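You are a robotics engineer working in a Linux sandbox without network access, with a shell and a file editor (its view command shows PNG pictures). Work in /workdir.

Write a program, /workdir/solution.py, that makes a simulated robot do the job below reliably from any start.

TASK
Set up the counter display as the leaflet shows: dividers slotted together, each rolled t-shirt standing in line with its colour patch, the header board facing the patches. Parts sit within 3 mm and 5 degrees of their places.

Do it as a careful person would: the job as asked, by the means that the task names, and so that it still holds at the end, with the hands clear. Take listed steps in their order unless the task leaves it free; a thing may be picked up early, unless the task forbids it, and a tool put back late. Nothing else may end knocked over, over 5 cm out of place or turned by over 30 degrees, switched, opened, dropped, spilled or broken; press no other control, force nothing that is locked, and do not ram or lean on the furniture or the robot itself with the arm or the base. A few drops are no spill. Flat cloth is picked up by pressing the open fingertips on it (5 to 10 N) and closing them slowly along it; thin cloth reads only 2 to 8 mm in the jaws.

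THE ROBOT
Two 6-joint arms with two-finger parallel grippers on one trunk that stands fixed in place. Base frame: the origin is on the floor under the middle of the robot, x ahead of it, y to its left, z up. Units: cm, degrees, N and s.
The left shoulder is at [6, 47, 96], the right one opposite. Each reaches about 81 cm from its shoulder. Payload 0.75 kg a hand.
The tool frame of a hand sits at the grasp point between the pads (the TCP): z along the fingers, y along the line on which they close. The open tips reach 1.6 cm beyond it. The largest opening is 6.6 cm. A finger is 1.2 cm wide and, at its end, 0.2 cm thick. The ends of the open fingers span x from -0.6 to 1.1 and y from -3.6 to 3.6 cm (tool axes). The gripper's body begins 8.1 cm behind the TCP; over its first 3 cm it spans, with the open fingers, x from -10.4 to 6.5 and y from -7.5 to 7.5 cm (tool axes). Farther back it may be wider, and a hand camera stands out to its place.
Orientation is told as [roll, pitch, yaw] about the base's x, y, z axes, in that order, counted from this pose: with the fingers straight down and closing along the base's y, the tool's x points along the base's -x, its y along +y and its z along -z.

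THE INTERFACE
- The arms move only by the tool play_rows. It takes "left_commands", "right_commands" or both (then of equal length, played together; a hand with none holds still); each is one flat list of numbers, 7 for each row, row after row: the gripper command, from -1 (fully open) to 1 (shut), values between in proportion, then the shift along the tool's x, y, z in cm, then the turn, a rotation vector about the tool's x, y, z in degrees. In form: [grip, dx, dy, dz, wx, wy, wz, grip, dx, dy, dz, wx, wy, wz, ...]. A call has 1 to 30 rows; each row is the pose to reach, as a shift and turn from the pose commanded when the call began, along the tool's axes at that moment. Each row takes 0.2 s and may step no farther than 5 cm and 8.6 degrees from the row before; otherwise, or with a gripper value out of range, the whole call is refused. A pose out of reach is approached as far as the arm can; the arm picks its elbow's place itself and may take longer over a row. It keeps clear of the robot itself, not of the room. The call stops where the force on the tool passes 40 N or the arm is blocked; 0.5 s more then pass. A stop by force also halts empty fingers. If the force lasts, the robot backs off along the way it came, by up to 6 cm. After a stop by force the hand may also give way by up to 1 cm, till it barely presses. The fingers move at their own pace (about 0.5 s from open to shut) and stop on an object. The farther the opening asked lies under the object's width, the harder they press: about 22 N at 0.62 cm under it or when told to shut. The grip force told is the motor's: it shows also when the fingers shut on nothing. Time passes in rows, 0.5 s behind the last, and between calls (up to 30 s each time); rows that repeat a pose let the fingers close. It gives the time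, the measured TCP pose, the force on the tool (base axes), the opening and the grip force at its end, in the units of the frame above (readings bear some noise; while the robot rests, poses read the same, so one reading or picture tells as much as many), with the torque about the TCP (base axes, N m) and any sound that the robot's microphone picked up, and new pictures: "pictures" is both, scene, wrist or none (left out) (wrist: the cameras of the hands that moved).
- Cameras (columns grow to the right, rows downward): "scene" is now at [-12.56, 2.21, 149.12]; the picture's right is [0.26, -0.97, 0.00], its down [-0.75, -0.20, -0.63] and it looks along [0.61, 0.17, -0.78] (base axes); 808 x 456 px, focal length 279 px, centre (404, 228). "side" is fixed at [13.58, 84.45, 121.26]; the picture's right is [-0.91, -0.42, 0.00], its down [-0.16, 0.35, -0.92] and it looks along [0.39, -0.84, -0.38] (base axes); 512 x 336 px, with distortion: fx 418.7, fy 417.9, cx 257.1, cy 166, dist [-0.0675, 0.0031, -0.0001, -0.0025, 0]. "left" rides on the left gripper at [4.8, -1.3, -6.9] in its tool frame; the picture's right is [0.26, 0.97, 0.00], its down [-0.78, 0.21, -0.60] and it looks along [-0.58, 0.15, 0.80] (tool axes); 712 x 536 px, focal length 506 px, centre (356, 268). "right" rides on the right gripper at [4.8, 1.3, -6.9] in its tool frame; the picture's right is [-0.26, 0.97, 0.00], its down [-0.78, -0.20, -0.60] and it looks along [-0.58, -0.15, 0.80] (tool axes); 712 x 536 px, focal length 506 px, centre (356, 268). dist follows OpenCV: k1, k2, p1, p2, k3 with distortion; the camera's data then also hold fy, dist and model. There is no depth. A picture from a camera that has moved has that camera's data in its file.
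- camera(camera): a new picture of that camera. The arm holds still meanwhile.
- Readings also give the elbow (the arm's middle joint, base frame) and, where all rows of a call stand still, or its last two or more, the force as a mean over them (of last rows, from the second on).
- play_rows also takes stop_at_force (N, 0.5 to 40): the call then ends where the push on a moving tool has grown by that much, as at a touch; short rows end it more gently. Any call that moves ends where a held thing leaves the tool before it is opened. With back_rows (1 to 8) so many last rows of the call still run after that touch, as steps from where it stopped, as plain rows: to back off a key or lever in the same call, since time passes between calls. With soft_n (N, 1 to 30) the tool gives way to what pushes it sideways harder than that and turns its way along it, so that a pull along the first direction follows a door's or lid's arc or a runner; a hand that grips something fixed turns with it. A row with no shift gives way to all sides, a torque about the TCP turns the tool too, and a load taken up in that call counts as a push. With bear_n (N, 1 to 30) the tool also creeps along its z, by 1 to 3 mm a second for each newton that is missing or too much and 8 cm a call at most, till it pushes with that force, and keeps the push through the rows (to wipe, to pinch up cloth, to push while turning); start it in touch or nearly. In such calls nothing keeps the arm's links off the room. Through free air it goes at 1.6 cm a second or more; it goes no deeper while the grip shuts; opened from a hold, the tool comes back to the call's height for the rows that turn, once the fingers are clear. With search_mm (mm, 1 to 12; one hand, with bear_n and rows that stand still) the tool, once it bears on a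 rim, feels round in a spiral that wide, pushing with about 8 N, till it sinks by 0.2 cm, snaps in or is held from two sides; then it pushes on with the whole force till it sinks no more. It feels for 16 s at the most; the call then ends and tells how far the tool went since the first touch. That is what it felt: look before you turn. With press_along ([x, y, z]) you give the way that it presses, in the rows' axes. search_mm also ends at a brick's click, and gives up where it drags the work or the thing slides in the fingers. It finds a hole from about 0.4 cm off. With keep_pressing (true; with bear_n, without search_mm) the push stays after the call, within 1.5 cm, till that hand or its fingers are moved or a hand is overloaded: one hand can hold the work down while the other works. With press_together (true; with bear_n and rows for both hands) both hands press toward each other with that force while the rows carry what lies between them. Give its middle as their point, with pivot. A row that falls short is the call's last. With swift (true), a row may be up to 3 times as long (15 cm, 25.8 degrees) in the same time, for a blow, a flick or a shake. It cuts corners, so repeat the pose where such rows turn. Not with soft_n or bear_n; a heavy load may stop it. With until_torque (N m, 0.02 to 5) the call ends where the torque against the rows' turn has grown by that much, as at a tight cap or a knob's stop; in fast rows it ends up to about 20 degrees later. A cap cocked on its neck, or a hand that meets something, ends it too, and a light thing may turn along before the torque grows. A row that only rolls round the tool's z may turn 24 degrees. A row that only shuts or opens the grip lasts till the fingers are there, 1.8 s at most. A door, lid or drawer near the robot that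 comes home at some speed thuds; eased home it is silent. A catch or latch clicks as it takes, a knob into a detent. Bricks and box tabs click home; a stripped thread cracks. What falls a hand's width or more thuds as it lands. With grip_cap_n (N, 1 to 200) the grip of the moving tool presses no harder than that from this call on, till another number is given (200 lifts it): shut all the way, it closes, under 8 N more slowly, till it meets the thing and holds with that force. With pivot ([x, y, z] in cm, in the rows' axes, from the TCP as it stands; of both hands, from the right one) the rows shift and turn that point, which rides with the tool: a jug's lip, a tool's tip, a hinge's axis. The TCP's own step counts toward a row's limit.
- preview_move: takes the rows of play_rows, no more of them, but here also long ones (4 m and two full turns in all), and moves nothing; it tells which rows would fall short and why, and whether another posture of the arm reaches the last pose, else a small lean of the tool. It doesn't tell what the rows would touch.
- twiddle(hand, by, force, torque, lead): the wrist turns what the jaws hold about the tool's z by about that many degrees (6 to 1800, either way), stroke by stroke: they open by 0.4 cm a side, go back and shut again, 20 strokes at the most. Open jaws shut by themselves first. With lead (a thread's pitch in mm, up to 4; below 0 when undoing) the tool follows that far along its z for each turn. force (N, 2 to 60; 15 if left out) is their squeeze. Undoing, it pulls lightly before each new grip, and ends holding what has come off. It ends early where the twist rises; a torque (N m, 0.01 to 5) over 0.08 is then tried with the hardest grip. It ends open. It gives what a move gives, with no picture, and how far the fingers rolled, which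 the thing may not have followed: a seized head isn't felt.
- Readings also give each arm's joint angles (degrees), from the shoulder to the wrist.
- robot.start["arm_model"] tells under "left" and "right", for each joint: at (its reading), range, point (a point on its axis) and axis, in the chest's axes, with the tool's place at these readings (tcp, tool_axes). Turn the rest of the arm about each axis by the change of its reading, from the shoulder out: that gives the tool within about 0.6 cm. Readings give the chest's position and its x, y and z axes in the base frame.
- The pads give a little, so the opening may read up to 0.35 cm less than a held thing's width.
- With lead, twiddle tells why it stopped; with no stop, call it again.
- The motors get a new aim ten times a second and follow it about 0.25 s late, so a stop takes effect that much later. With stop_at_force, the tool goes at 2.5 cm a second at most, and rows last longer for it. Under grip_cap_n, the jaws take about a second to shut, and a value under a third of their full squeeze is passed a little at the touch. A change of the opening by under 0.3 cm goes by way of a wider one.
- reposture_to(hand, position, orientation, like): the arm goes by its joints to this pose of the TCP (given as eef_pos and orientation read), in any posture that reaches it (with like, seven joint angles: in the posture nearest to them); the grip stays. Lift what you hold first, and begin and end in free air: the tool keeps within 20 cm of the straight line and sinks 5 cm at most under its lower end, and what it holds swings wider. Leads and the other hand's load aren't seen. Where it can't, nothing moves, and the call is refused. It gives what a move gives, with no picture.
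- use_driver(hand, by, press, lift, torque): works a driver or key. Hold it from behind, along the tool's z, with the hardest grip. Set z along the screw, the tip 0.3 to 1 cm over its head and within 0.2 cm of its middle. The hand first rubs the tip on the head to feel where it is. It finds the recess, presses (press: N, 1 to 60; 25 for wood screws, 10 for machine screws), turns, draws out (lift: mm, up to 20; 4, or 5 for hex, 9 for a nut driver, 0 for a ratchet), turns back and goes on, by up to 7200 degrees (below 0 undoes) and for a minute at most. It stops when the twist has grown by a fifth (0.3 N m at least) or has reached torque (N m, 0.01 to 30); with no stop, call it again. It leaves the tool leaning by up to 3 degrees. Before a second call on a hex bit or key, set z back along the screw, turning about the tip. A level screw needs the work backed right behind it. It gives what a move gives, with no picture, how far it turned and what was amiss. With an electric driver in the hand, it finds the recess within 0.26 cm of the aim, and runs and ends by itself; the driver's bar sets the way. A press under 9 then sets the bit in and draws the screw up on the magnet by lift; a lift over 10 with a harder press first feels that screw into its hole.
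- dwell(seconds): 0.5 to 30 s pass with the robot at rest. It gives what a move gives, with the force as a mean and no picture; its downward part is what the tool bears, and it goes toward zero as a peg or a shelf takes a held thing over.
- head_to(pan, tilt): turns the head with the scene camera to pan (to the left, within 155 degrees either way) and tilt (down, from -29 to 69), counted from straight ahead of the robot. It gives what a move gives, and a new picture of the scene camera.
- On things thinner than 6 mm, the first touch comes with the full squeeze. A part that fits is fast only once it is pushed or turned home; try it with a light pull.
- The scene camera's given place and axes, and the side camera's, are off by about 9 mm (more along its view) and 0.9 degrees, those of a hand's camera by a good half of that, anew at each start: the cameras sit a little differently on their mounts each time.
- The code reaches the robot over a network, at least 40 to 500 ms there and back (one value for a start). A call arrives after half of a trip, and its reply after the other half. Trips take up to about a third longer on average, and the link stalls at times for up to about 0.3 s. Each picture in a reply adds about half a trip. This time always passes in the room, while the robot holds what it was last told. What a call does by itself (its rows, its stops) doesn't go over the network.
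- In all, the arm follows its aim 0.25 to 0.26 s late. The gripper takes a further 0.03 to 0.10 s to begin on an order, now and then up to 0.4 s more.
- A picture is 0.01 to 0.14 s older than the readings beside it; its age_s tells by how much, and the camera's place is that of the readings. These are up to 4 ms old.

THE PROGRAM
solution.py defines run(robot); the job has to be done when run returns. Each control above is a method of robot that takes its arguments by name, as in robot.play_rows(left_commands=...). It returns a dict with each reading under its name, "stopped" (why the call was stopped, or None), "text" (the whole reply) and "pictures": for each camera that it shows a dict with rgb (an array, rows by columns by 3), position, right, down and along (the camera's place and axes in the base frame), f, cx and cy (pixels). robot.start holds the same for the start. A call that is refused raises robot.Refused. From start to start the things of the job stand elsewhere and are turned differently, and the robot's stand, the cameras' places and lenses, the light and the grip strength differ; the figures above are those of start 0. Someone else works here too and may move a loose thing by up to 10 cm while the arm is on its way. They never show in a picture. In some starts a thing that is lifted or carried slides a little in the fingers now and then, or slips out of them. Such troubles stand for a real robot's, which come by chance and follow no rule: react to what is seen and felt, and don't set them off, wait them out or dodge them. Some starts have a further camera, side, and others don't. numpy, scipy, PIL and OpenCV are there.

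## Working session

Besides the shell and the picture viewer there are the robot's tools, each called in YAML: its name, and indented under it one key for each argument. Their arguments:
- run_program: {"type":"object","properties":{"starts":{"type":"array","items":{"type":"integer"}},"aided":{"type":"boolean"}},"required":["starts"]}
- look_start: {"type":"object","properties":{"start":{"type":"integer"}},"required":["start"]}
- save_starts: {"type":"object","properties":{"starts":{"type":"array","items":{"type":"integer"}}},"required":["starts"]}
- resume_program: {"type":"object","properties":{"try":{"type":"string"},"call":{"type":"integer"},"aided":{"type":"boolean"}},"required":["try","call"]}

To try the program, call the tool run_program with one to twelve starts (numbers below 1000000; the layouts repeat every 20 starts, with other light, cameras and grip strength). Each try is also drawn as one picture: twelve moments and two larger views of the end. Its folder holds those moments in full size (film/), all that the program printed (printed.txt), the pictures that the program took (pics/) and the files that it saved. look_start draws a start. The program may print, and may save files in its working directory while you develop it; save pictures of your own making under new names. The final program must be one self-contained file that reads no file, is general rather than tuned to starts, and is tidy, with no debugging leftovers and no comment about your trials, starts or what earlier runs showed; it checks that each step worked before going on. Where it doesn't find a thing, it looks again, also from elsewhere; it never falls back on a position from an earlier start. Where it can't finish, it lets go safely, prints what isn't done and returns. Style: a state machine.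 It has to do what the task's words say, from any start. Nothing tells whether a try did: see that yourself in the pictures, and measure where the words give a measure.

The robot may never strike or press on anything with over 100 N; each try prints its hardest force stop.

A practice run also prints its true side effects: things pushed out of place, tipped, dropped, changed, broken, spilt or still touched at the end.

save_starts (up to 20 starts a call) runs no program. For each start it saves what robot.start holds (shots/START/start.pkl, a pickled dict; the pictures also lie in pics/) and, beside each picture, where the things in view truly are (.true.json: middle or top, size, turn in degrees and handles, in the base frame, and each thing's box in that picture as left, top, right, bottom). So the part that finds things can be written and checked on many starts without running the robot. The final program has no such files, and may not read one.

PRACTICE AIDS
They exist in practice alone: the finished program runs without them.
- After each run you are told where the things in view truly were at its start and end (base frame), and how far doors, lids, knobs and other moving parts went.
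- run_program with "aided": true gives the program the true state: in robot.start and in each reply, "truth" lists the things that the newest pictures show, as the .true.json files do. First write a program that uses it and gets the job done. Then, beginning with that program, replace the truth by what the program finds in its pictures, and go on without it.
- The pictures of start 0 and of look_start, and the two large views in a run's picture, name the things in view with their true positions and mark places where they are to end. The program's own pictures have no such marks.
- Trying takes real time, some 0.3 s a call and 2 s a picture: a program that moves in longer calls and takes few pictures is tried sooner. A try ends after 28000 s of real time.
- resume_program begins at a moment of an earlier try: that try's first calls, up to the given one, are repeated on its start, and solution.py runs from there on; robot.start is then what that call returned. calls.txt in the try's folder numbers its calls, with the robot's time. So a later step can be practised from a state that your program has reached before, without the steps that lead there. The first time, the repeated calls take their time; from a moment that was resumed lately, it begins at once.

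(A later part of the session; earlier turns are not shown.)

```bash
cd /workdir && cat src/e_plan.py; grep -n "HEADER\|WALL\|TRAY_" src/a_geometry.py
```

```text
# ---------------------------------------------------------------- planning

HOVER, HEADROOM = 1.5, 2.2
PRESS = 1.0  # a grip by the edges is planned so far short of where the fingertips end, since they may touch down
ALLOWED_MISFIT = 0.3, 5  # cm and degrees


class Place:
    """Where a part belongs, in the tray's frame."""

    def __init__(self, kind, x, y, yaw=0, column=None):
        self.kind, self.column = kind, column
        self.T = pose([x, y, TRAY_FLOOR]) @ turn(Z, yaw)
        self.setbacks = self.catches = 0

    def aim(self):
        """The header's slot is bevelled on its front side only, and so narrow that each try aims a bit elsewhere."""
        ahead = (0.14, 0.27, 0.03)[self.catches % 3] if self.kind == 'header board' else 0
        return pose(-ahead * X) @ self.T

    def tolerance(self):
        """The share of the allowed misfit that is accepted.  A margin is kept, which shrinks with each setback."""
        return min((0.7 if self.kind == 't-shirt' else 0.9) + 0.1 * self.setbacks, 1.1)

    def __str__(self):
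        return '%s at (%.1f, %.1f) in the tray' % (self.kind, *self.T[:2, 3])


def leaflet():
    """The leaflet's steps, each as a list of places."""
    return [[Place('long divider', GRID_X + s * PITCH / 2, 0) for s in (1, -1)],
            [Place('short divider', GRID_X, s * PITCH, 90) for s in (1, 0, -1)],
            [Place('t-shirt', GRID_X + s * PITCH, y, column=c) for c, y in enumerate(COLUMNS) for s in (1, 0, -1)],
            [Place('header board', HEADER_X, 0)]]


def alike_turns(kind):
    """The turns about its upright axis after which a part fits its place as before."""
    return {'t-shirt': range(0, 360, 10), 'header board': [0]}.get(kind, [0, 180])


def misfit(part, target):
    """How far (cm) and by how many degrees a part is from a pose on a floor, under which it can't be."""
    T, middle = part.pose(), part.shape.height / 2 * Z
    if part.kind == 't-shirt':
        angle = np.arccos(min(abs(T[:3, 2] @ target[:3, 2]), 1))
    else:
        angle = min(norm(gap(T, target @ turn(Z, a))[3:]) for a in alike_turns(part.kind))
    shift = apply(T, middle) - apply(target, middle)
    return norm([*shift[:2], max(shift[2], 0)]), np.degrees(angle)


def thickness(kind):
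    return 2 * ROLL_RADIUS if kind == 't-shirt' else BOARD


def approach_width(kind):
    return 2.6 if kind.endswith('divider') else OPEN


def release_width(kind):
    return thickness(kind) + 0.8


def swing_room(kind):
    """Extra room under a carried part: it may slide in the fingers, and a divider may swing one end far down."""
    return 7.0 if kind.endswith('divider') else 0.8


def lies(kind, T):
    return T[2, 2] < (0.8 if kind == 't-shirt' else 0.6)


def swung(held, degrees):
    """A part's pose in the tool after it has swung about the pads."""
    return pose(PADS) @ turn(Y, degrees) @ pose(-PADS) @ held


def slanted(yaw, slant):
    """The pose of a roll whose middle is at the origin, and that leans by slant towards the bearing yaw (degrees)."""
    return turn(Z, yaw) @ turn(Y, slant) @ pose(-ROLL_HEIGHT / 2 * Z)


@lru_cache(maxsize=None)
def grips(kind, lying):
    """Ways to pinch a part near its top, cheapest first: cost and tool pose in the part's frame.

    Deep ones cost less, since they still hold after a slide.  A lying roll may be pinched at any slant."""
    shape, ways = SHAPES[kind], []
    if lying:
        for tilt, depth in product(range(-75, 96, 5), (1.9, 3.2, 4.5)):
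            ways.append((abs(tilt) / 45 + depth - 1.9, pose((shape.height - depth) * Z) @ leaning(0, tilt)))
    elif kind == 't-shirt':
        for tilt, depth in product(range(0, 41, 4), (2.7, 2.3, 1.9)):
            ways.append(((tilt / 20) ** 2 + 2.7 - depth, pose((shape.height - depth) * Z) @ leaning(0, tilt)))
    else:
        alongs = np.arange(-1, shape.length / 2 - 1.5, 0.5)
        for side, tilt, along, depth in product((1, -1), range(0, 66, 5), alongs, (2.6, 2.1, 1.6, 1.1)):
            if kind != 'long divider' or shape.off_notches(along):
                grip = pose([0, side * along, shape.height - depth]) @ leaning(-90 * side, tilt)
                ways.append((tilt / 20 + (along / 3) ** 2 / 2 + 3 * (2.6 - depth) ** 2, grip))
    return sorted(((cost, grip @ pose(-PADS)) for cost, grip in ways), key=lambda way: way[0])


@lru_cache(maxsize=None)
def edge_grips(kind):
    """Ways to take a fallen divider across its width, cheapest first; near an end, they leave room for a hand."""
    shape, ways = SHAPES[kind], []
    alongs = [y for y in np.arange(1, shape.length - 1, 0.5) - shape.length / 2 if shape.off_notches(y)]
    for side, tilt, roll, along in product((1, -1), range(-30, 41, 10), range(-30, 31, 15), alongs):
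        face = pose([0, side * along, shape.height / 2]) @ turn(Y, 90) @ leaning(90 * side, tilt, roll)
        depth = 0.45 + shape.height / 2 * abs(np.sin(np.radians(roll))) - PRESS
        cost = abs(tilt) / 20 + (roll / 20) ** 2 + ((abs(along) - 4) / 4) ** 2 + (along > 0)
        ways.append((cost, face @ pose([-PADS[0], 0, depth - TIP])))
    return sorted(ways, key=lambda way: way[0])


def bounds(shape, T):
    corners = apply(T, shape.corners)
    return corners.min(0), corners.max(0)


def separation(a, A, b, B):
    """About how far shape a at A is from shape b at B; negative if they overlap."""
    M = inv(B) @ A
    return min(b.distance(apply(M, a.skin)).min(), a.distance(apply(inv(M), b.skin)).min())


def clearance(these, those):
    """The least separation between two lists of shapes with their poses."""
    return min(separation(*a, *b) for a in these for b in those)


class Move:
    """One arm takes a part at source with a grip and brings it to target."""

    def __init__(self, cost, arm, part, grip, source, target):
        self.cost, self.arm, self.part = cost, arm, part
        self.grip, self.source, self.target = grip, source, target
        self.by_edges = abs(grip[2, 1]) > 0.5

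    def holds(self):
        """Whether the jaws are as far apart as the part is thick, or wide."""
        if self.by_edges:
            return 0.7 < self.arm.width / self.part.shape.height < 1.07
        width = thickness(self.part.kind)
        return -0.2 - width / 15 < self.arm.width - width < 0.3


def cheapest_of(moves):
    return min(filter(None, moves), key=lambda move: move.cost, default=None)


class Planner:
    """Chooses grips and ways that are in reach and clear of the things in the world."""

    def __init__(self, world, tray):
        self.world, self.tray, self.ground = world, tray, None

    def floor(self):
        return self.tray.T[2, 3]

    def mark_ground(self):
        """Notes the ground that the things cover: the only part of the counter that is known to be free of others."""
        corners = np.vstack([apply(thing.pose(), thing.shape.corners) for thing in self.world.things])
        self.ground = ConvexHull(corners[:, :2]).equations

    def on_ground(self, point, margin):
        return on_counter(point) and (self.ground is None or (self.ground @ [*point[:2], 1]).max() < margin)

    def over_tray(self, T):
        return (np.abs(apply(inv(self.tray.T), T[:3, 3])[:2]) < (TRAY_X, TRAY_Y)).all()

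    def upset(self, part):
        """Whether a part leans, or rests on anything higher than the tray's floor."""
        return part.pose()[2, 2] < 0.997 or part.pose()[2, 3] > self.floor() + TRAY_FLOOR + 0.4

    def resting(self, skip=None):
        things = [t for t in self.world.things if t is not skip and not t.holder]
        return [(t.shape, t.pose(), *bounds(t.shape, t.pose())) for t in things]

    def room(self, movers, obstacles, plenty=2.0):
        """The least distance, up to plenty, from the moving shapes to obstacles and counter."""
        for shape, T in movers:
            low, high = bounds(shape, T)
            plenty = min(plenty, low[2] - self.floor())
            for other, at, other_low, other_high in obstacles:
                if max((low - other_high).max(), (other_low - high).max()) < plenty:
                    plenty = min(plenty, separation(shape, T, other, at))
        return plenty

    def overlap(self, part):
        """How deep a part would be inside other things, as a share of its thickness."""
        T = raised(part.pose(), 0.5)
        nearest = min(separation(part.shape, T, shape, at) for shape, at, _, _ in self.resting(part))
        return -nearest / thickness(part.kind)

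    def hand(self, arm, tool, width):
        return [(finger_shape(round(width, 1)), tool), (arm.body, tool)]

    def clear_lift(self, part, T):
        """How far a part at T has to rise to be above everything next to it."""
        low, high = bounds(part.shape, T)
        tops = [top[2] for _, _, foot, top in self.resting(part)
                if max((low - top)[:2].max(), (foot - high)[:2].max()) < 2.0]
        return max(tops + [self.floor() + 1.2]) + HOVER - low[2]

    def stance(self, arm, grip, obstacles, poses, openings, lift):
        """The cost of the best of these alike poses for holding a part with a grip, and that pose."""
        rated, best = [], (np.inf, None)
        for T in poses:
            tool = T @ grip
            swing = wrap(bearing(np.cross(tool[:3, 1], Z)) - bearing(tool[:3, 3] - arm.shoulder))
            if tool[2, 2] < 0 and abs(swing) < 100 and max(arm.stretch(tool), arm.stretch(raised(tool, lift))) < REACH:
                rated.append(((swing / 70) ** 2, T))
        for cost, T in sorted(rated, key=lambda entry: entry[0]):
            tool = T @ grip
            if cost < best[0]:
                cost += max(arm.strain(tool), arm.strain(raised(tool, lift)))
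            if cost < best[0]:
                hands = [piece for back, width in product((0, 3), openings)
                         for piece in self.hand(arm, tool @ pose(-back * Z), width)]
                room = self.room(hands, obstacles, 1.0)
                cost += ((1 - room) / 0.4) ** 2 if room > 0.1 else np.inf
            if cost < best[0]:
                best = cost, T
        return best

    def end(self, part, poses, *openings):
        """One end of a move: all poses that are alike there, the fingers' openings, and the lift above it."""
        alike = [T @ turn(Z, angle) for T in poses for angle in alike_turns(part.kind)]
        return alike, openings, self.clear_lift(part, poses[0])

    def best_grip(self, arm, part, ways, *ends):
        """The move, from the last of these ends to the first, with the grip that suits them best; or None."""
        obstacles, best, least = self.resting(part), None, np.inf
        for cost, grip in ways:
            if cost >= least:
                break
            chosen = []
            for end in ends:
                if cost < least:
                    extra, T = self.stance(arm, grip, obstacles, *end)
                    cost += extra
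                    chosen.append(T)
            if cost < least and separation(arm.body, grip, part.shape, np.eye(4)) > 0.3:
                best, least = Move(cost, arm, part, grip, chosen[-1], chosen[0]), cost
        return best

    def best_move(self, arm, part, source, target):
        """The cheapest way for an arm to bring a part from source to target, or None."""
        lying = part.kind == 't-shirt' and lies(part.kind, source)
        sources = [source, source @ pose(ROLL_HEIGHT * Z) @ turn(X, 180)] if lying else [source]
        return self.best_grip(arm, part, grips(part.kind, lying), self.end(part, [target], release_width(part.kind)),
                              self.end(part, sources, approach_width(part.kind)))

    def pick_up(self, boards):
        """The best move that takes a fallen divider among these boards by its edges, or None."""
        dividers = [t for t in boards if t.kind.endswith('divider') and self.upset(t)]
        return cheapest_of(self.best_grip(arm, t, edge_grips(t.kind), self.end(t, [t.pose()], OPEN, t.shape.height))
                           for t in dividers for arm in self.world.arms)

    def hand_over(self, taker, part, target):
        """A move that takes a part from the other hand, where both arms are at ease, to target; or None."""
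        giver, held = part.holder, inv(part.T)
        ways = (way for way in grips(part.kind, False)
                if clearance(self.hand(giver, held, OPEN), self.hand(taker, way[1], OPEN)) > 3)
        move = self.best_grip(taker, part, ways, self.end(part, [target], release_width(part.kind)))
        if not move:
            return None
        rated, obstacles = [], self.resting()
        for rotation in Rotation.random(2000, self.world.random).as_matrix():
            T = pose(self.tray.T[:3, 3] + [-5, 0, 19], rotation) @ pose(-part.shape.height / 2 * Z)
            stances = [(giver, T @ held), (taker, T @ move.grip), (taker, T @ move.grip @ pose(-8 * Z))]
            if all(tool[2, 2] < -0.35 and arm.stretch(tool) < REACH - 1 for arm, tool in stances):
                rated.append((sum(arm.strain(tool) for arm, tool in stances) + 5 * T[2, 1] ** 2, T))
        for cost, T in sorted((entry for entry in rated if entry[0] < np.inf), key=lambda entry: entry[0]):
            giving, taking = giver.hull(T @ held), taker.hull(T @ move.grip)
            if clearance(giving, taking) > 2.8 and self.room([*giving, *taking, (part.shape, T)], obstacles) >= 2:
                return Move(move.cost + cost, taker, part, move.grip, T, move.target)
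        return None

    def tipped(self, part):
        """Poses into which the closing fingers can tip a board: the header upright, a free divider either way."""
        T = part.pose()
        if part.kind == 'header board' and norm(T[:2, 2]) * part.shape.height < 2.8:
            return [pose(T[:3, 3]) @ turn(Z, bearing(T[:3, 1]) - 90)]
        if part.kind.endswith('divider') and self.upset(part) and not part.tray:
            return [T @ pose(4 * Z) @ turn(Y, angle) @ pose(-4 * Z) for angle in (-22, 22)]
        return []

    def cheapest(self, parts, target):
        """The best move of any of these parts as it is found, or else as it can be tipped; or None."""
        def best(sources):
            return cheapest_of(self.best_move(arm, part, source, target)
                               for part in parts for source in sources(part) for arm in self.world.arms)
        return best(lambda part: [part.pose()]) or best(self.tipped)

    def allows(self, arm, part, target):
        """Whether an arm can set down at target the part that it holds, as it now sits in the fingers."""
        tool = target @ inv(part.T)
        hand = self.hand(arm, tool, release_width(part.kind))
        return arm.strain(tool) < np.inf and self.room(hand, self.resting(), 1.0) > -0.2

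    def free_spots(self, attitude):
        """Up to three poses for a roll on the counter, well apart and as near to both shoulders as they can be."""
        spots = [pose([x, y, self.floor()]) @ attitude
                 for x, y in product(np.arange(*COUNTER_X, 0.5), np.arange(-20, 20)) if self.on_ground([x, y], 0.5)]
        obstacles, free = self.resting(), []
        for T in sorted(spots, key=self.remoteness):
            if len(free) < 3 and all(norm(gap(T, other)[:2]) > 7 for other in free):
                if self.room([(SHAPES['t-shirt'], raised(T, 2.0))], obstacles) >= 1.9:
                    free.append(T)
        return free

    def remoteness(self, T):
        return max(norm(T[:2, 3] - arm.shoulder[:2]) for arm in self.world.arms)

    def relay(self, rolls):
        """A move that stands a roll up, or brings it nearer to both shoulders, or else lays it down off the tray."""
        for T in self.free_spots(np.eye(4)):
            move = self.cheapest([roll for roll in rolls if roll.tray or lies(roll.kind, roll.pose())
                                  or self.remoteness(roll.pose()) > self.remoteness(T) + 2], T)
            if move:
                return move
        moves = (self.cheapest([roll for roll in rolls if roll.tray], T)
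                 for yaw in (60, -60) for T in self.free_spots(raised(slanted(yaw, 90), ROLL_RADIUS)))
        return next(filter(None, moves), None)

    def within_reach(self, arm, T, origin=None):
        """T, drawn towards the shoulder till it is in easy reach, or no farther out than its origin."""
        reach = max(REACH - 1, 0 if origin is None else arm.stretch(origin) + 0.01)
        inward = (arm.shoulder - apply(T, WRIST)) * [1, 1, 0]
        poses = (pose(inward * share) @ T for share in np.arange(0, 0.7, 0.002))
        return next((near for near in poses if arm.stretch(near) < reach), T)

    def withdrawn(self, arm, T, distance):
        """A tool pose drawn back along the fingers."""
        return self.within_reach(arm, T @ pose(-distance * Z), T)

    def way(self, arm, goal, width, load=None):
        """Tool poses that lead up, across and down to a goal, over whatever stands between.

        Wide turns go by way of the joints' middle angles, so that the joints keep within their ranges."""
        start, obstacles = arm.tool(), self.resting()

        def movers(T):
            hanging = [(load.shape, raised(T @ load.T, -swing_room(load.kind)))] if load else []
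            return self.hand(arm, T, width) + hanging
        for height in max(start[2, 3], goal[2, 3]) + np.arange(0, 15):
            up, down = (arm.angles(self.within_reach(arm, raised(T, height - T[2, 3]), T), q).clip(*USED.T)
                        for T, q in ((start, arm.q), (goal, arm.zero)))
            across = [arm.tool(q) for q in np.linspace(up, down, int(np.abs(down - up).max() / np.radians(110)) + 2)]
            if all(self.room(movers(T), obstacles, HEADROOM) >= HEADROOM for T in along(across, 1.5)):
                break
        return [T for T in across if min(way_length(T, start), way_length(T, goal)) > 0.3] + [goal]

    def crowds(self, arm, way, other, margin):
        """Whether a way takes an arm within a margin of the other one, and nearer to it than it is."""
        hull = other.hull(other.tool())
        gaps = [clearance(arm.hull(T), hull) for T in along([arm.tool(), *way], 4)]
        return min(gaps) < min(margin, gaps[0] - 0.3)

    def viewpoint(self, arm, point, swing, tilt, roll, distance):
        """A tool pose, well above the things, whose camera has a point in the clear part of its picture."""
        R = leaning(bearing(point - arm.shoulder) + arm.side * swing, tilt, roll)
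        sight = np.array([-0.47, 0.13 * arm.side, 0.87])
        T = pose(point) @ R @ pose(-arm.mount.T[:3, 3] - distance * sight)
        return self.within_reach(arm, raised(T, max(0, self.floor() + 22 - T[2, 3])))
93:TRAY_X, TRAY_Y, TRAY_HEIGHT, TRAY_FLOOR = 8.675, 11.355, 6.17, 0.6
94:ENTRY, WALL = TRAY_HEIGHT - TRAY_FLOOR, 0.675
95:PITCH, GRID_X, HEADER_X = 5.3, -0.2, 7.81
218:    shape = Shape(2 * TRAY_Y, TRAY_HEIGHT)
219:    top, inner_x, inner_y, pad_y = TRAY_HEIGHT, TRAY_X - WALL, 10.87, 10.45
220:    shape.box((-TRAY_X, TRAY_X), (-TRAY_Y, TRAY_Y), (0, TRAY_FLOOR))
222:    pads = np.reshape([-inner_x] + [x + d for x in grooves for d in (-0.185, 0.185)] + [HEADER_X - 0.185], (3, 2))
224:        shape.box((s * inner_x, s * TRAY_X), (-TRAY_Y, TRAY_Y), (0, top))
225:        shape.box((-TRAY_X, TRAY_X), (s * pad_y, s * TRAY_Y), (0, top))
227:            shape.edge((s * TRAY_X, -TRAY_Y, z), (s * TRAY_X, TRAY_Y, z), s * X, *face)
228:            shape.edge((-TRAY_X, s * TRAY_Y, z), (TRAY_X, s * TRAY_Y, z), s * Y, *face)
230:        shape.edge((s * inner_x, -pad_y, TRAY_FLOOR), (s * inner_x, pad_y, TRAY_FLOOR), -s * X)
232:            shape.edge((k * TRAY_X, s * TRAY_Y, 0), (k * TRAY_X, s * TRAY_Y, top), k * X, s * Y)
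237:            shape.edge((x, s * pad_y, TRAY_FLOOR), (x, s * pad_y, top - 0.3), -s * Y)
238:    shape.printed(-TRAY_X, (-10.63, 10.63), (1.78, 4.81))
240:        shape.printed(-TRAY_X, (y - 2, y + 2), PATCH_Z)
```

```bash
cd /workdir && cat src/d_motion.py; cat src/z_debug.py; diff bak/v10/a_geometry.py src/a_geometry.py; diff bak/v10/c_vision.py src/c_vision.py; ls runs/026_start109 runs/026_start101; grep -n "header\|SETBACK\|down" runs/026_start109/printed.txt | tail -30
```

```text
# ---------------------------------------------------------------- moving the arms

ROWS, ROW_LENGTH = 30, 3.8
FULL_SQUEEZE, LIGHT_SQUEEZE = 200, 10  # N; the light one keeps a board from buckling when it is held by its edges
SAG = np.radians([[0, 0, 0, 0], [-0.0098, 0, -0.0207, 0.0203], [0, -0.0133, -0.0038, -0.0459],
                  [0, 0, -0.0682, -0.0256], [0, 0, -0.0457, -0.0273], [0, 0, 0, 0]])
FRICTION = np.radians([0.294, 0, 0.385, 0.109, 0.082, 0.33])
FRICTION_PER_LEVER = np.radians([0, 0.015, 0, 0, 0, 0])


class Stopped(Exception):
    """The robot ended a move early."""


def between(A, B, share):
    """A tool pose on the way from A to B; the wrist goes straight and so stays in reach."""
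    start, end = A @ pose(WRIST), B @ pose(WRIST)
    d = share * gap(end, start)
    return pose(start[:3, 3] + d[:3], rotate(d[3:]) @ start[:3, :3]) @ pose(-WRIST)


def way_length(A, B):
    """In cm, with a turn counted by how far it swings the hand."""
    d = gap(B, A)
    return max(norm(d[:3]), 33 * norm(d[3:]))


def along(poses, spacing):
    """Closely spaced poses on the way through these, from the first one on."""
    dense = poses[:1]
    for A, B in zip(poses, poses[1:]):
        count = int(way_length(A, B) / spacing) + 1
        dense += [between(A, B, (i + 1) / count) for i in range(count)]
    return dense


class Driver:
    """Moves one arm to true poses, leading its soft joints by their sag and friction."""

    def __init__(self, robot, arm, arms):
        self.robot, self.arm, self.arms = robot, arm, arms
        self.command, self.anchored, self.opening = arm.chain(arm.q)[0], False, OPEN
        self.heading, self.bias = np.zeros(6), np.zeros((2, 6))

    def follow(self, command, reply):
        """Takes in the robot's reply to a command, and raises Stopped if that was cut short."""
        for arm in self.arms:
            arm.read(reply)
        self.command = command
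        if reply['stopped'] or 'out of reach' in reply['text']:
            self.command, self.anchored = self.arm.chain(self.arm.q)[0], False
            raise Stopped(reply['stopped'] or 'the arm has fallen short')

    def lead(self, q, heading):
        """The pose to command so that the joints stop at q when moving in the given directions."""
        tool, axes, points = self.arm.chain(q)
        hand = apply(tool, -12 * Z)
        levers = np.array([np.cross(Z, axes) @ p for p in (points[2], points[4], hand)]).T
        levers -= (np.cross(Z, axes) * points).sum(1)[:, None]
        levers = np.c_[-levers, np.cross(Z, axes) @ tool[:3, 0]]
        friction = FRICTION + FRICTION_PER_LEVER * np.abs(levers[:, 2])
        bias = (self.bias * [1 + heading, 1 - heading]).mean(0)
        return self.arm.chain(q + (SAG * levers).sum(1) + friction * heading + bias)[0]

    def anchor(self):
        """Rows count from the last command, which is known only roughly at first and after a stop.

        This makes it exact by commanding an absolute pose where the tool is.  It needs free air."""
        if self.anchored:
            return
        arm = self.arm
        T = self.lead(arm.q, np.zeros(6))
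        orientation = Rotation.from_matrix(T[:3, :3] @ FINGERS_DOWN).as_euler('xyz', degrees=True)
        with suppress(self.robot.Refused):
            self.follow(T, self.robot.reposture_to(
                hand=arm.name, position=T[:3, 3].tolist(), orientation=orientation.tolist(),
                like=np.insert(np.degrees(arm.q), 2, 0).tolist()))
            self.anchored = True

    def play(self, commands, picture=False):
        poses = along([self.command] + commands, ROW_LENGTH)[1:]
        while len(poses) > ROWS:
            self.send(poses[:ROWS])
            poses = poses[ROWS:]
        return self.send(poses, picture)

    def send(self, commands, picture=False, **options):
        rows = []
        for T in commands:
            d = gap(inv(self.command) @ T, np.eye(4))
            rows += [1 - 2 * self.opening / OPEN, *d[:3], *np.degrees(d[3:])]
        options[self.arm.name + '_commands'] = [float(v) for v in rows]
        reply = self.robot.play_rows(pictures='wrist' if picture else 'none', **options)
        self.follow(commands[-1], reply)
        return View(reply['pictures'][self.arm.name], self.arm, self.arms) if picture else None

    def look(self):
        return self.play([self.command], picture=True)

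    def grip(self, opening, squeeze=FULL_SQUEEZE):
        self.opening = float(np.clip(opening, 0, OPEN))
        self.send([self.command] * 3, grip_cap_n=squeeze)

    def move(self, *goals, pace=2.3, sway=0.0, picture=False):
        """Goes through the goals, easing in and out of each.

        pace is in cm a row; sway is how far the fingers swing from side to side on the way."""
        arm, commands = self.arm, []
        at, q, self.heading = arm.tool(), arm.q, np.zeros(6)
        for goal in goals:
            stages = int(way_length(at, goal) / pace / 23) + 1
            for end in [between(at, goal, (i + 1) / stages) for i in range(stages)]:
                leg, count = [], int(way_length(at, end) / pace) + 3
                for t in np.arange(1, count + 1) / count:
                    T = between(at, end, t if sway else t * t * (3 - 2 * t))
                    phase = 2 * np.pi * t * round(count / 6)
                    swing = rotate(sway / norm(WRIST) * np.array([np.sin(phase), 0.4 * np.sin(2 * phase), 0]))
                    ahead = arm.angles(T @ pose(WRIST, swing) @ pose(-WRIST), q)
                    self.heading, q = np.clip(self.heading + (ahead - q) / np.radians(0.04), -1, 1), ahead
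                    leg.append(self.lead(q, self.heading))
                if len(commands) + len(leg) > 26:
                    self.play(commands)
                    commands = []
                commands, at = commands + leg, end
        return self.play(commands + commands[-1:] * 3 + [self.lead(q, np.zeros(6))], picture)

    def settle(self, goal, tolerance):
        """After a move through free air: learns from what is left of the way, and takes it out.

        Returns whether the tool has come near enough to go on."""
        arm = self.arm
        for attempt in range(5):
            if attempt:
                self.move(goal)
            left = arm.angles(goal, arm.q) - arm.q
            self.bias += 0.45 * left * np.clip([self.heading, -self.heading], 0, 1)
            self.bias = np.clip(self.bias, -0.015, 0.015)
            miss = gap(goal, arm.tool())
            trace('  settle', _dg(miss), np.degrees(left), self.heading)
            off = max(norm(miss[:2]), abs(miss[2]) / 2, 12 * norm(miss[3:]))
            if off < tolerance * (1 + attempt // 3 / 2):
                break
        return off < tolerance + 0.2


# ---- development only
import pickle as _pk, time as _tm, os as _os, traceback as _tb
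_LOG = []
_OUT = []
_DIR = '.'
STOP_AFTER = None
def _fmt(a):
    if isinstance(a, (float, np.floating)): return '%.2f' % a
    if isinstance(a, (np.ndarray, list, tuple)): return '[' + ' '.join(_fmt(x) for x in a) + ']'
    return str(a)
def trace(*a):
    _OUT.append('%3d ' % len(_LOG) + ' '.join(_fmt(x) for x in a))
def _dg(d): return np.r_[d[:3], np.degrees(d[3:])]
def _name(t): return t.kind[:2] + ('' if t.column is None else str(t.column)) + ('*' if t.holder else '')
def draw(world, view, things=None, s=1, hands=False):
    im = cv2.resize(view.rgb[:, :, ::-1].copy(), None, fx=s, fy=s, interpolation=cv2.INTER_CUBIC)
    def dot(p, c): cv2.circle(im, tuple(np.round(((p + .5) * s - .5) * 16).astype(int)), 14, c, -1, cv2.LINE_AA, 4)
    for t in things or world.things:
        u, n, _ = view.slopes(*world.outline(view, t)); d = view.edge_distance(u, n)
        for p, k in zip(u, d): dot(p, (0, 255, 0) if k < 1.5 else (0, 0, 255))
    if hands:
        for a in world.arms:
            for sh in [finger_shape(view.widths[a])] + [a.body] * (a is not view.arm):
                l = apply(inv(view.camera()) @ a.tool(view.q[a]), sh.skin)
                for p in view.pixels(l[l[:, 2] > 1]):
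                    if np.abs(p).max() < 2000: dot(p, (255, 255, 0))
    return cv2.rotate(im, cv2.ROTATE_180) if view.arm else im
_stand_by = Job.stand_by
def _sb(self, arm, view):
    n = len(_LOG); _stand_by(self, arm, view)
    if len(_LOG) > n or way_length(arm.tool(), self.viewpoint(arm, *view)) > 3: trace('STAND BY', arm.name, view[-1], 'moved' if len(_LOG) > n else 'BLOCKED')
Job.stand_by = _sb
_absorb = World.absorb
_vinit = View.__init__
def _vi(self, *a): _vinit(self, *a); self.call = len(_LOG)
View.__init__ = _vi
def _abs(self, view, first=(), **k):
    t0 = _tm.process_time(); c0 = view.camera(); p0 = [t.T for t in first]
    seen = _absorb(self, view, first, **k)
    trace(' look', view.call, view.arm.name[0], 'cam %.2f' % norm(gap(view.camera(), c0)[:3]), ' '.join('%s:%.2f/%d' % (_name(t), *seen[t]) for t in seen if (t in first and len(first) < 4) or seen[t][0] < .62 or t.kind == 'tray'),
          *[_dg(gap(t.T, p)) for t, p in zip(first, p0) if (t.kind != 'tray' and len(first) < 4) or norm(gap(t.T, p)) > 0.05], '%.1fs' % (_tm.process_time() - t0))
    _os.makedirs(_DIR + '/ov', exist_ok=True)
    cv2.imwrite(_DIR + '/ov/%03d.jpg' % view.call, draw(self, view, hands=True), [1, 88])
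    return seen
World.absorb = _abs
class _Rec:
    def __init__(s, r): s.r = r; s.start = r.start; s.Refused = r.Refused
    def __getattr__(s, n):
        def f(**k):
            if n == 'play_rows' and _ARMED: rep = _drop(s.r, k)
            else: rep = getattr(s.r, n)(**k)
            _LOG.append((n, k, {**rep, 'pictures': {c: {a: b for a, b in p.items() if a != 'rgb'} for c, p in (rep.get('pictures') or {}).items()}}))
            if rep.get('stopped'): trace('STOPPED', rep['stopped'])
            return rep
        return f
_ARMED = []
DROP = None
def _drop(r, k):
    key = [n for n in k if n.endswith('_commands')][0]; rows = np.reshape(k[key], (-1, 7)); row = min(_ARMED.pop(), len(rows) - 4)
    rows = rows[:row + 3].copy(); rows[row:, 0] = 1 - 2 * (thickness(JOB.part.kind) + 0.35) / OPEN
    trace('DROP at row', row, rows[row, 1:4]); r.play_rows(**{key: rows.ravel().tolist()})
    rep = dict(r.play_rows(**{key: [1, 0, 0, 0, 0, 0, 0] * 3})); rep['stopped'] = 'dropped on purpose'
    return rep
SAVE_AT = ('choose', 'align', 'search')
RESUME = None
def _save(job, state, path):
    class P(_pk.Pickler):
        def persistent_id(s, o):
            if isinstance(o, _Rec): return ('robot',)
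            if isinstance(o, View): return ('none',)
            if isinstance(o, type) and globals().get(o.__name__) is o and o is not Rotation: return ('class', o.__name__)
            for k, v in SHAPES.items():
                if o is v: return ('shape', k)
    with open(path, 'wb') as f: P(f).dump((job, state))
def _load(path, rec):
    class U(_pk.Unpickler):
        def persistent_load(s, p): return rec if p[0] == 'robot' else None if p[0] == 'none' else globals()[p[1]] if p[0] == 'class' else SHAPES[p[1]]
    return U(open(path, 'rb')).load()
def _wrap(name):
    f = getattr(Job, name)
    def g(self, *a, **k):
        if name in SAVE_AT and _DIR == '.':
            _os.makedirs('st', exist_ok=True); _save(self, name, 'st/%03d.pkl' % len(_LOG))
        if name == 'carry' and DROP:
            row = DROP(self)
            if row is not None: _ARMED.append(row)
        nx = f(self, *a, **k)
        if name == 'choose' and getattr(nx, '__name__', '') == 'reach':
            m = self.move; tl = [T @ m.grip for T in (m.source, m.target)]
            trace('== plan', m.arm.name, _name(m.part), m.source[:3, 3], '->', m.target[:3, 3], 'cost', m.cost, 'tilt %.0f' % np.degrees(np.arccos(-m.grip[2, 2])), 'grip', m.grip[:3, 3], 'yaw', [bearing(np.cross(T[:3, 1], Z)) for T in tl], 'str', [m.arm.stretch(T) for T in tl], 'q', *[' '.join('%.0f' % a for a in np.degrees(m.arm.angles(T, m.arm.zero))[1:5]) + ';' for T in tl])
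        elif name not in ('reach', 'align', 'release', 'insert', 'seat', 'grasp'):
            trace(name, '->', getattr(nx, '__name__', None), 't=%.0f' % _LOG[-1][2].get('time_s', 0), *(['w', self.move.arm.width] if self.move else []))
        if STOP_AFTER and STOP_AFTER(self, name): return None
        return nx
    g.__name__ = name
    setattr(Job, name, g)
for _n in STATES: _wrap(_n)
def run(robot):
    global JOB
    rec = _Rec(robot)
    if RESUME:
        def _t(f): return abs(_pk.load(open(f.split('/st/')[0] + '/log.pkl', 'rb'))[1][int(f[-7:-4]) - 1][2]['time_s'] - robot.start['time_s'])
        res = min(['/workdir/runs/%s/st/%03d.pkl' % r for r in RESUME], key=_t); print(res)
        job, state = _load(res, rec); JOB = job; _LOG.extend([('old', {}, {'pictures': {}})] * int(res[-7:-4]))
        for p in job.places: vars(p).pop('aim', None); vars(p).setdefault('catches', 0)
        if hasattr(job, 'ground'): job.planner.ground = job.ground
        for a in job.arms: a.forearm = forearm_shape()
        for k, v in vars(Job(rec) if set(robot.start.get('pictures', ())) >= {'left', 'right'} and 'arm_model' in robot.start else job).items(): vars(job).setdefault(k, v)
    else: job = JOB = Job(rec); state = None
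    if state: job.find_tray = getattr(job, state)
    try: job.run()
    except Exception: trace(_tb.format_exc()); print(_tb.format_exc()[-600:])
    for t in job.world.things: trace('end', _name(t), t.pose()[:3, 3], bearing(t.pose()[:3, 0]))
    if _DIR == '.': _pk.dump((robot.start, _LOG), open('log.pkl', 'wb'))
    open(_DIR + '/trace.txt', 'w').write('\n'.join(_OUT) + '\n')
    print('calls', len(_LOG), 'done', sum(any(job.fits(t, p) for t in job.world.things) for p in job.places), 'cpu %.0f' % _tm.process_time())
94c94
< ENTRY = TRAY_HEIGHT - TRAY_FLOOR
---
> ENTRY, WALL = TRAY_HEIGHT - TRAY_FLOOR, 0.675
132a133,138
>     def printed(self, x, ys, zs):
>         """A rectangle that is printed on the front face, at x."""
>         frame = [(x - 0.01, ys[i], zs[j]) for i, j in ((0, 0), (1, 0), (1, 1), (0, 1), (0, 0))]
>         for a, b in zip(frame, frame[1:]):
>             self.edge(a, b, -X)
> 
204a211,216
> def header_shape():
>     shape = board_shape(21.58, 16.45, top_corner=0.67)
>     shape.printed(-BOARD / 2, (-9.97, 9.97), (9.5, 15.65))
>     return shape
> 
> 
207c219
<     top, inner_x, inner_y, pad_y = TRAY_HEIGHT, 8.0, 10.87, 10.45
---
>     top, inner_x, inner_y, pad_y = TRAY_HEIGHT, TRAY_X - WALL, 10.87, 10.45
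226,230c238,240
<     prints = [(-10.63, 10.63, 1.78, 4.81)] + [(y - 2, y + 2, *PATCH_Z) for y in COLUMNS]
<     for y0, y1, z0, z1 in prints:
<         frame = [(-TRAY_X - 0.01, y, z) for y, z in ((y0, z0), (y1, z0), (y1, z1), (y0, z1), (y0, z0))]
<         for a, b in zip(frame, frame[1:]):
<             shape.edge(a, b, -X)
---
>     shape.printed(-TRAY_X, (-10.63, 10.63), (1.78, 4.81))
>     for y in COLUMNS:
>         shape.printed(-TRAY_X, (y - 2, y + 2), PATCH_Z)
281c291
<     'header board': board_shape(21.58, 16.5, top_corner=0.67),
---
>     'header board': header_shape(),
runs/026_start101:
calls.txt
film
film.png
pics
printed.txt
solution.py

runs/026_start109:
calls.txt
film
film.png
pics
printed.txt
solution.py
4:header board at (7.8, 0.0) in the tray: the part catches on its way in
5:header board at (7.8, 0.0) in the tray: the part catches on its way in
6:header board at (7.8, 0.0) in the tray: this grip no longer suits the place
7:header board at (7.8, 0.0) in the tray: a part is not where it was
8:header board at (7.8, 0.0) in the tray: no part is found that can be brought there
9:header board at (7.8, 0.0) in the tray: no part is found that can be brought there
10:Not done: header board at (7.8, 0.0) in the tray
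```

```bash
cd /workdir && grep -h "== plan .* he " runs/*/trace.txt | tail -20; grep -n "REACH\|def strain" -A0 src/b_arm.py; sed -n '/def stretch/,/def hull/p' src/b_arm.py; sed -n '/^class Shape/,/def box/p' src/a_geometry.py; grep -n "corners" src/a_geometry.py
```

```text
481 == plan left he [64.63 33.15 75.30] -> [59.31 4.14 75.88] cost 10.64 tilt 60 grip [-0.00 4.80 14.71] yaw [-89.96 -89.91] str [59.99 57.84] q 67 28 62 96; 57 47 65 66;
461 == plan left he [65.00 33.56 75.05] -> [59.70 4.51 75.63] cost 12.38 tilt 60 grip [-0.00 4.80 14.71] yaw [-89.88 -89.82] str [60.09 57.95] q 68 26 61 97; 57 45 64 68;
435 == plan left he [64.30 33.65 75.22] -> [58.95 4.71 75.80] cost 7.98 tilt 60 grip [-0.00 4.80 14.71] yaw [-89.76 -89.32] str [59.28 56.92] q 63 35 60 92; 54 52 65 63;
461 == plan left he [64.87 32.81 75.14] -> [59.36 3.81 75.72] cost 9.06 tilt 60 grip [-0.00 4.80 14.71] yaw [-90.38 -90.29] str [59.55 57.49] q 65 32 60 95; 56 48 64 66;
438 == plan left he [64.47 32.85 75.06] -> [59.08 3.83 75.65] cost 8.05 tilt 65 grip [-0.00 4.37 14.64] yaw [-90.10 -90.05] str [59.25 57.19] q 65 35 61 93; 57 50 67 64;
480 == plan left he [64.99 33.58 75.26] -> [59.77 4.55 75.87] cost 12.57 tilt 60 grip [-0.00 4.80 14.71] yaw [-89.73 -89.62] str [60.10 57.88] q 68 26 62 97; 57 46 65 68;
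498 == plan left he [64.03 33.37 75.27] -> [58.85 4.32 75.85] cost 7.54 tilt 60 grip [-0.00 4.80 14.71] yaw [-89.72 -89.62] str [58.88 56.79] q 62 38 61 91; 54 52 66 63;
519 == plan left he [58.82 4.26 75.61] -> [58.80 4.35 75.85] cost 6.41 tilt 60 grip [-0.00 4.80 14.71] yaw [-89.45 -89.66] str [57.03 56.74] q 55 50 66 63; 54 52 66 63;
416 == plan left he [65.55 32.23 74.84] -> [59.87 3.26 75.50] cost 10.37 tilt 60 grip [-0.00 4.80 14.71] yaw [-90.62 -90.53] str [59.87 57.89] q 66 29 59 96; 57 45 62 67;
490 == plan left he [64.14 32.54 75.29] -> [58.51 3.71 75.90] cost 7.16 tilt 60 grip [-0.00 4.80 14.71] yaw [-90.23 -90.08] str [58.88 56.74] q 61 39 57 90; 54 53 62 62;
444 == plan left he [65.06 32.62 74.96] -> [59.46 3.72 75.52] cost 10.51 tilt 60 grip [-0.00 4.80 14.71] yaw [-90.46 -90.22] str [59.95 57.68] q 67 28 61 97; 57 47 64 67;
427 == plan left he [64.32 32.60 74.86] -> [58.75 3.67 75.45] cost 8.24 tilt 60 grip [-0.00 4.80 14.71] yaw [-90.44 -90.23] str [59.30 57.14] q 63 35 60 93; 55 50 64 64;
482 == plan left he [64.66 33.12 75.27] -> [59.33 4.09 75.86] cost 9.63 tilt 60 grip [-0.00 4.80 14.71] yaw [-90.03 -89.96] str [59.77 57.79] q 65 30 58 95; 57 46 61 66;
426 == plan left he [64.85 33.37 75.23] -> [59.55 4.42 75.79] cost 7.98 tilt 60 grip [-0.00 4.80 14.71] yaw [-89.79 -89.38] str [59.30 57.01] q 63 35 59 93; 55 51 63 63;
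436 == plan left he [64.94 33.14 74.85] -> [59.53 4.13 75.43] cost 9.98 tilt 60 grip [-0.00 4.80 14.71] yaw [-90.14 -90.06] str [59.88 57.76] q 66 29 61 95; 57 47 64 66;
425 == plan left he [64.66 32.63 75.24] -> [59.09 3.69 75.83] cost 9.30 tilt 60 grip [-0.00 4.80 14.71] yaw [-90.36 -90.12] str [59.73 57.56] q 65 31 59 95; 56 48 62 66;
452 == plan left he [63.70 33.53 75.12] -> [58.48 4.49 75.72] cost 6.59 tilt 55 grip [-0.00 4.73 14.78] yaw [-89.67 -89.56] str [58.26 56.65] q 57 44 58 86; 52 53 61 59;
496 == plan left he [64.48 33.22 75.27] -> [59.16 4.18 76.00] cost 10.14 tilt 60 grip [-0.00 4.80 14.71] yaw [-89.88 -89.86] str [59.78 57.82] q 66 30 61 96; 57 46 64 67;
435 == plan left he [65.01 33.26 75.14] -> [59.82 4.21 75.72] cost 7.83 tilt 65 grip [-0.00 4.37 14.64] yaw [-89.71 -89.63] str [59.22 57.17] q 64 36 59 93; 57 50 65 64;
427 == plan left he [64.32 32.60 74.86] -> [58.75 3.67 75.45] cost 8.22 tilt 60 grip [-0.00 4.80 14.66] yaw [-90.44 -90.23] str [59.30 57.14] q 63 35 60 93; 55 50 64 64;
66:REACH = 60.4  # from the shoulder to the wrist
--
165:    def strain(self, T):
    def stretch(self, T):
        """How far the wrist is from the shoulder with the tool at T."""
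        return norm(apply(T, WRIST) - self.base.T[:3, 3])

    def strain(self, T):
        """A cost that grows as the joints leave their preferred ranges for T; infinite if they can't go there."""
        q = self.angles(T, self.zero)
        excess = ((q[:, None] - LIKED) / (USED - LIKED)).max(1).clip(0)
        return 4 * excess @ excess if excess.max() < 1 and norm(gap(T, self.tool(q))) < 0.01 else np.inf

    def motion(self, belief, q):
        """How the true tool moves with each correction of the belief."""
        _, axes, points = self.chain(q + self.offsets.angles)
        joints = adjoint(self.stand()) @ np.vstack([np.cross(points, axes).T, axes.T])
        return (belief.motion(self.base, adjoint(self.base.T)) + belief.motion(self.offsets, joints)
                + belief.motion(self.jitter, adjoint(self.tool(q))))
class Shape:
    """Convex solids that hide and obstruct, and straight edges that a camera can see."""

    def __init__(self, length=0.0, height=0.0, notches=()):
        self.length, self.height, self.notches = length, height, notches
        self.solids, self.corners = [], np.zeros((0, 3))
        self.skin = np.zeros((0, 3))
        self.edges = np.zeros((0, 4, 3))

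    def solid(self, corners):
        corners = np.array(corners, float)
        planes = np.unique(ConvexHull(corners).equations.round(5), axis=0)
        touches = np.abs(corners @ planes[:, :3].T + planes[:, 3]) < 1e-3
        ridges = [np.linspace(corners[i], corners[j], int(norm(corners[i] - corners[j]) / 0.5) + 2)
                  for i, j in combinations(range(len(corners)), 2) if (touches[i] & touches[j]).sum() > 1]
        self.solids.append(planes)
        self.corners = np.vstack([self.corners, corners])
        self.skin = np.vstack([self.skin, *ridges])

    def box(self, xs, ys, zs):
108:        self.solids, self.corners = [], np.zeros((0, 3))
112:    def solid(self, corners):
113:        corners = np.array(corners, float)
114:        planes = np.unique(ConvexHull(corners).equations.round(5), axis=0)
115:        touches = np.abs(corners @ planes[:, :3].T + planes[:, 3]) < 1e-3
116:        ridges = [np.linspace(corners[i], corners[j], int(norm(corners[i] - corners[j]) / 0.5) + 2)
117:                  for i, j in combinations(range(len(corners)), 2) if (touches[i] & touches[j]).sum() > 1]
119:        self.corners = np.vstack([self.corners, corners])
```

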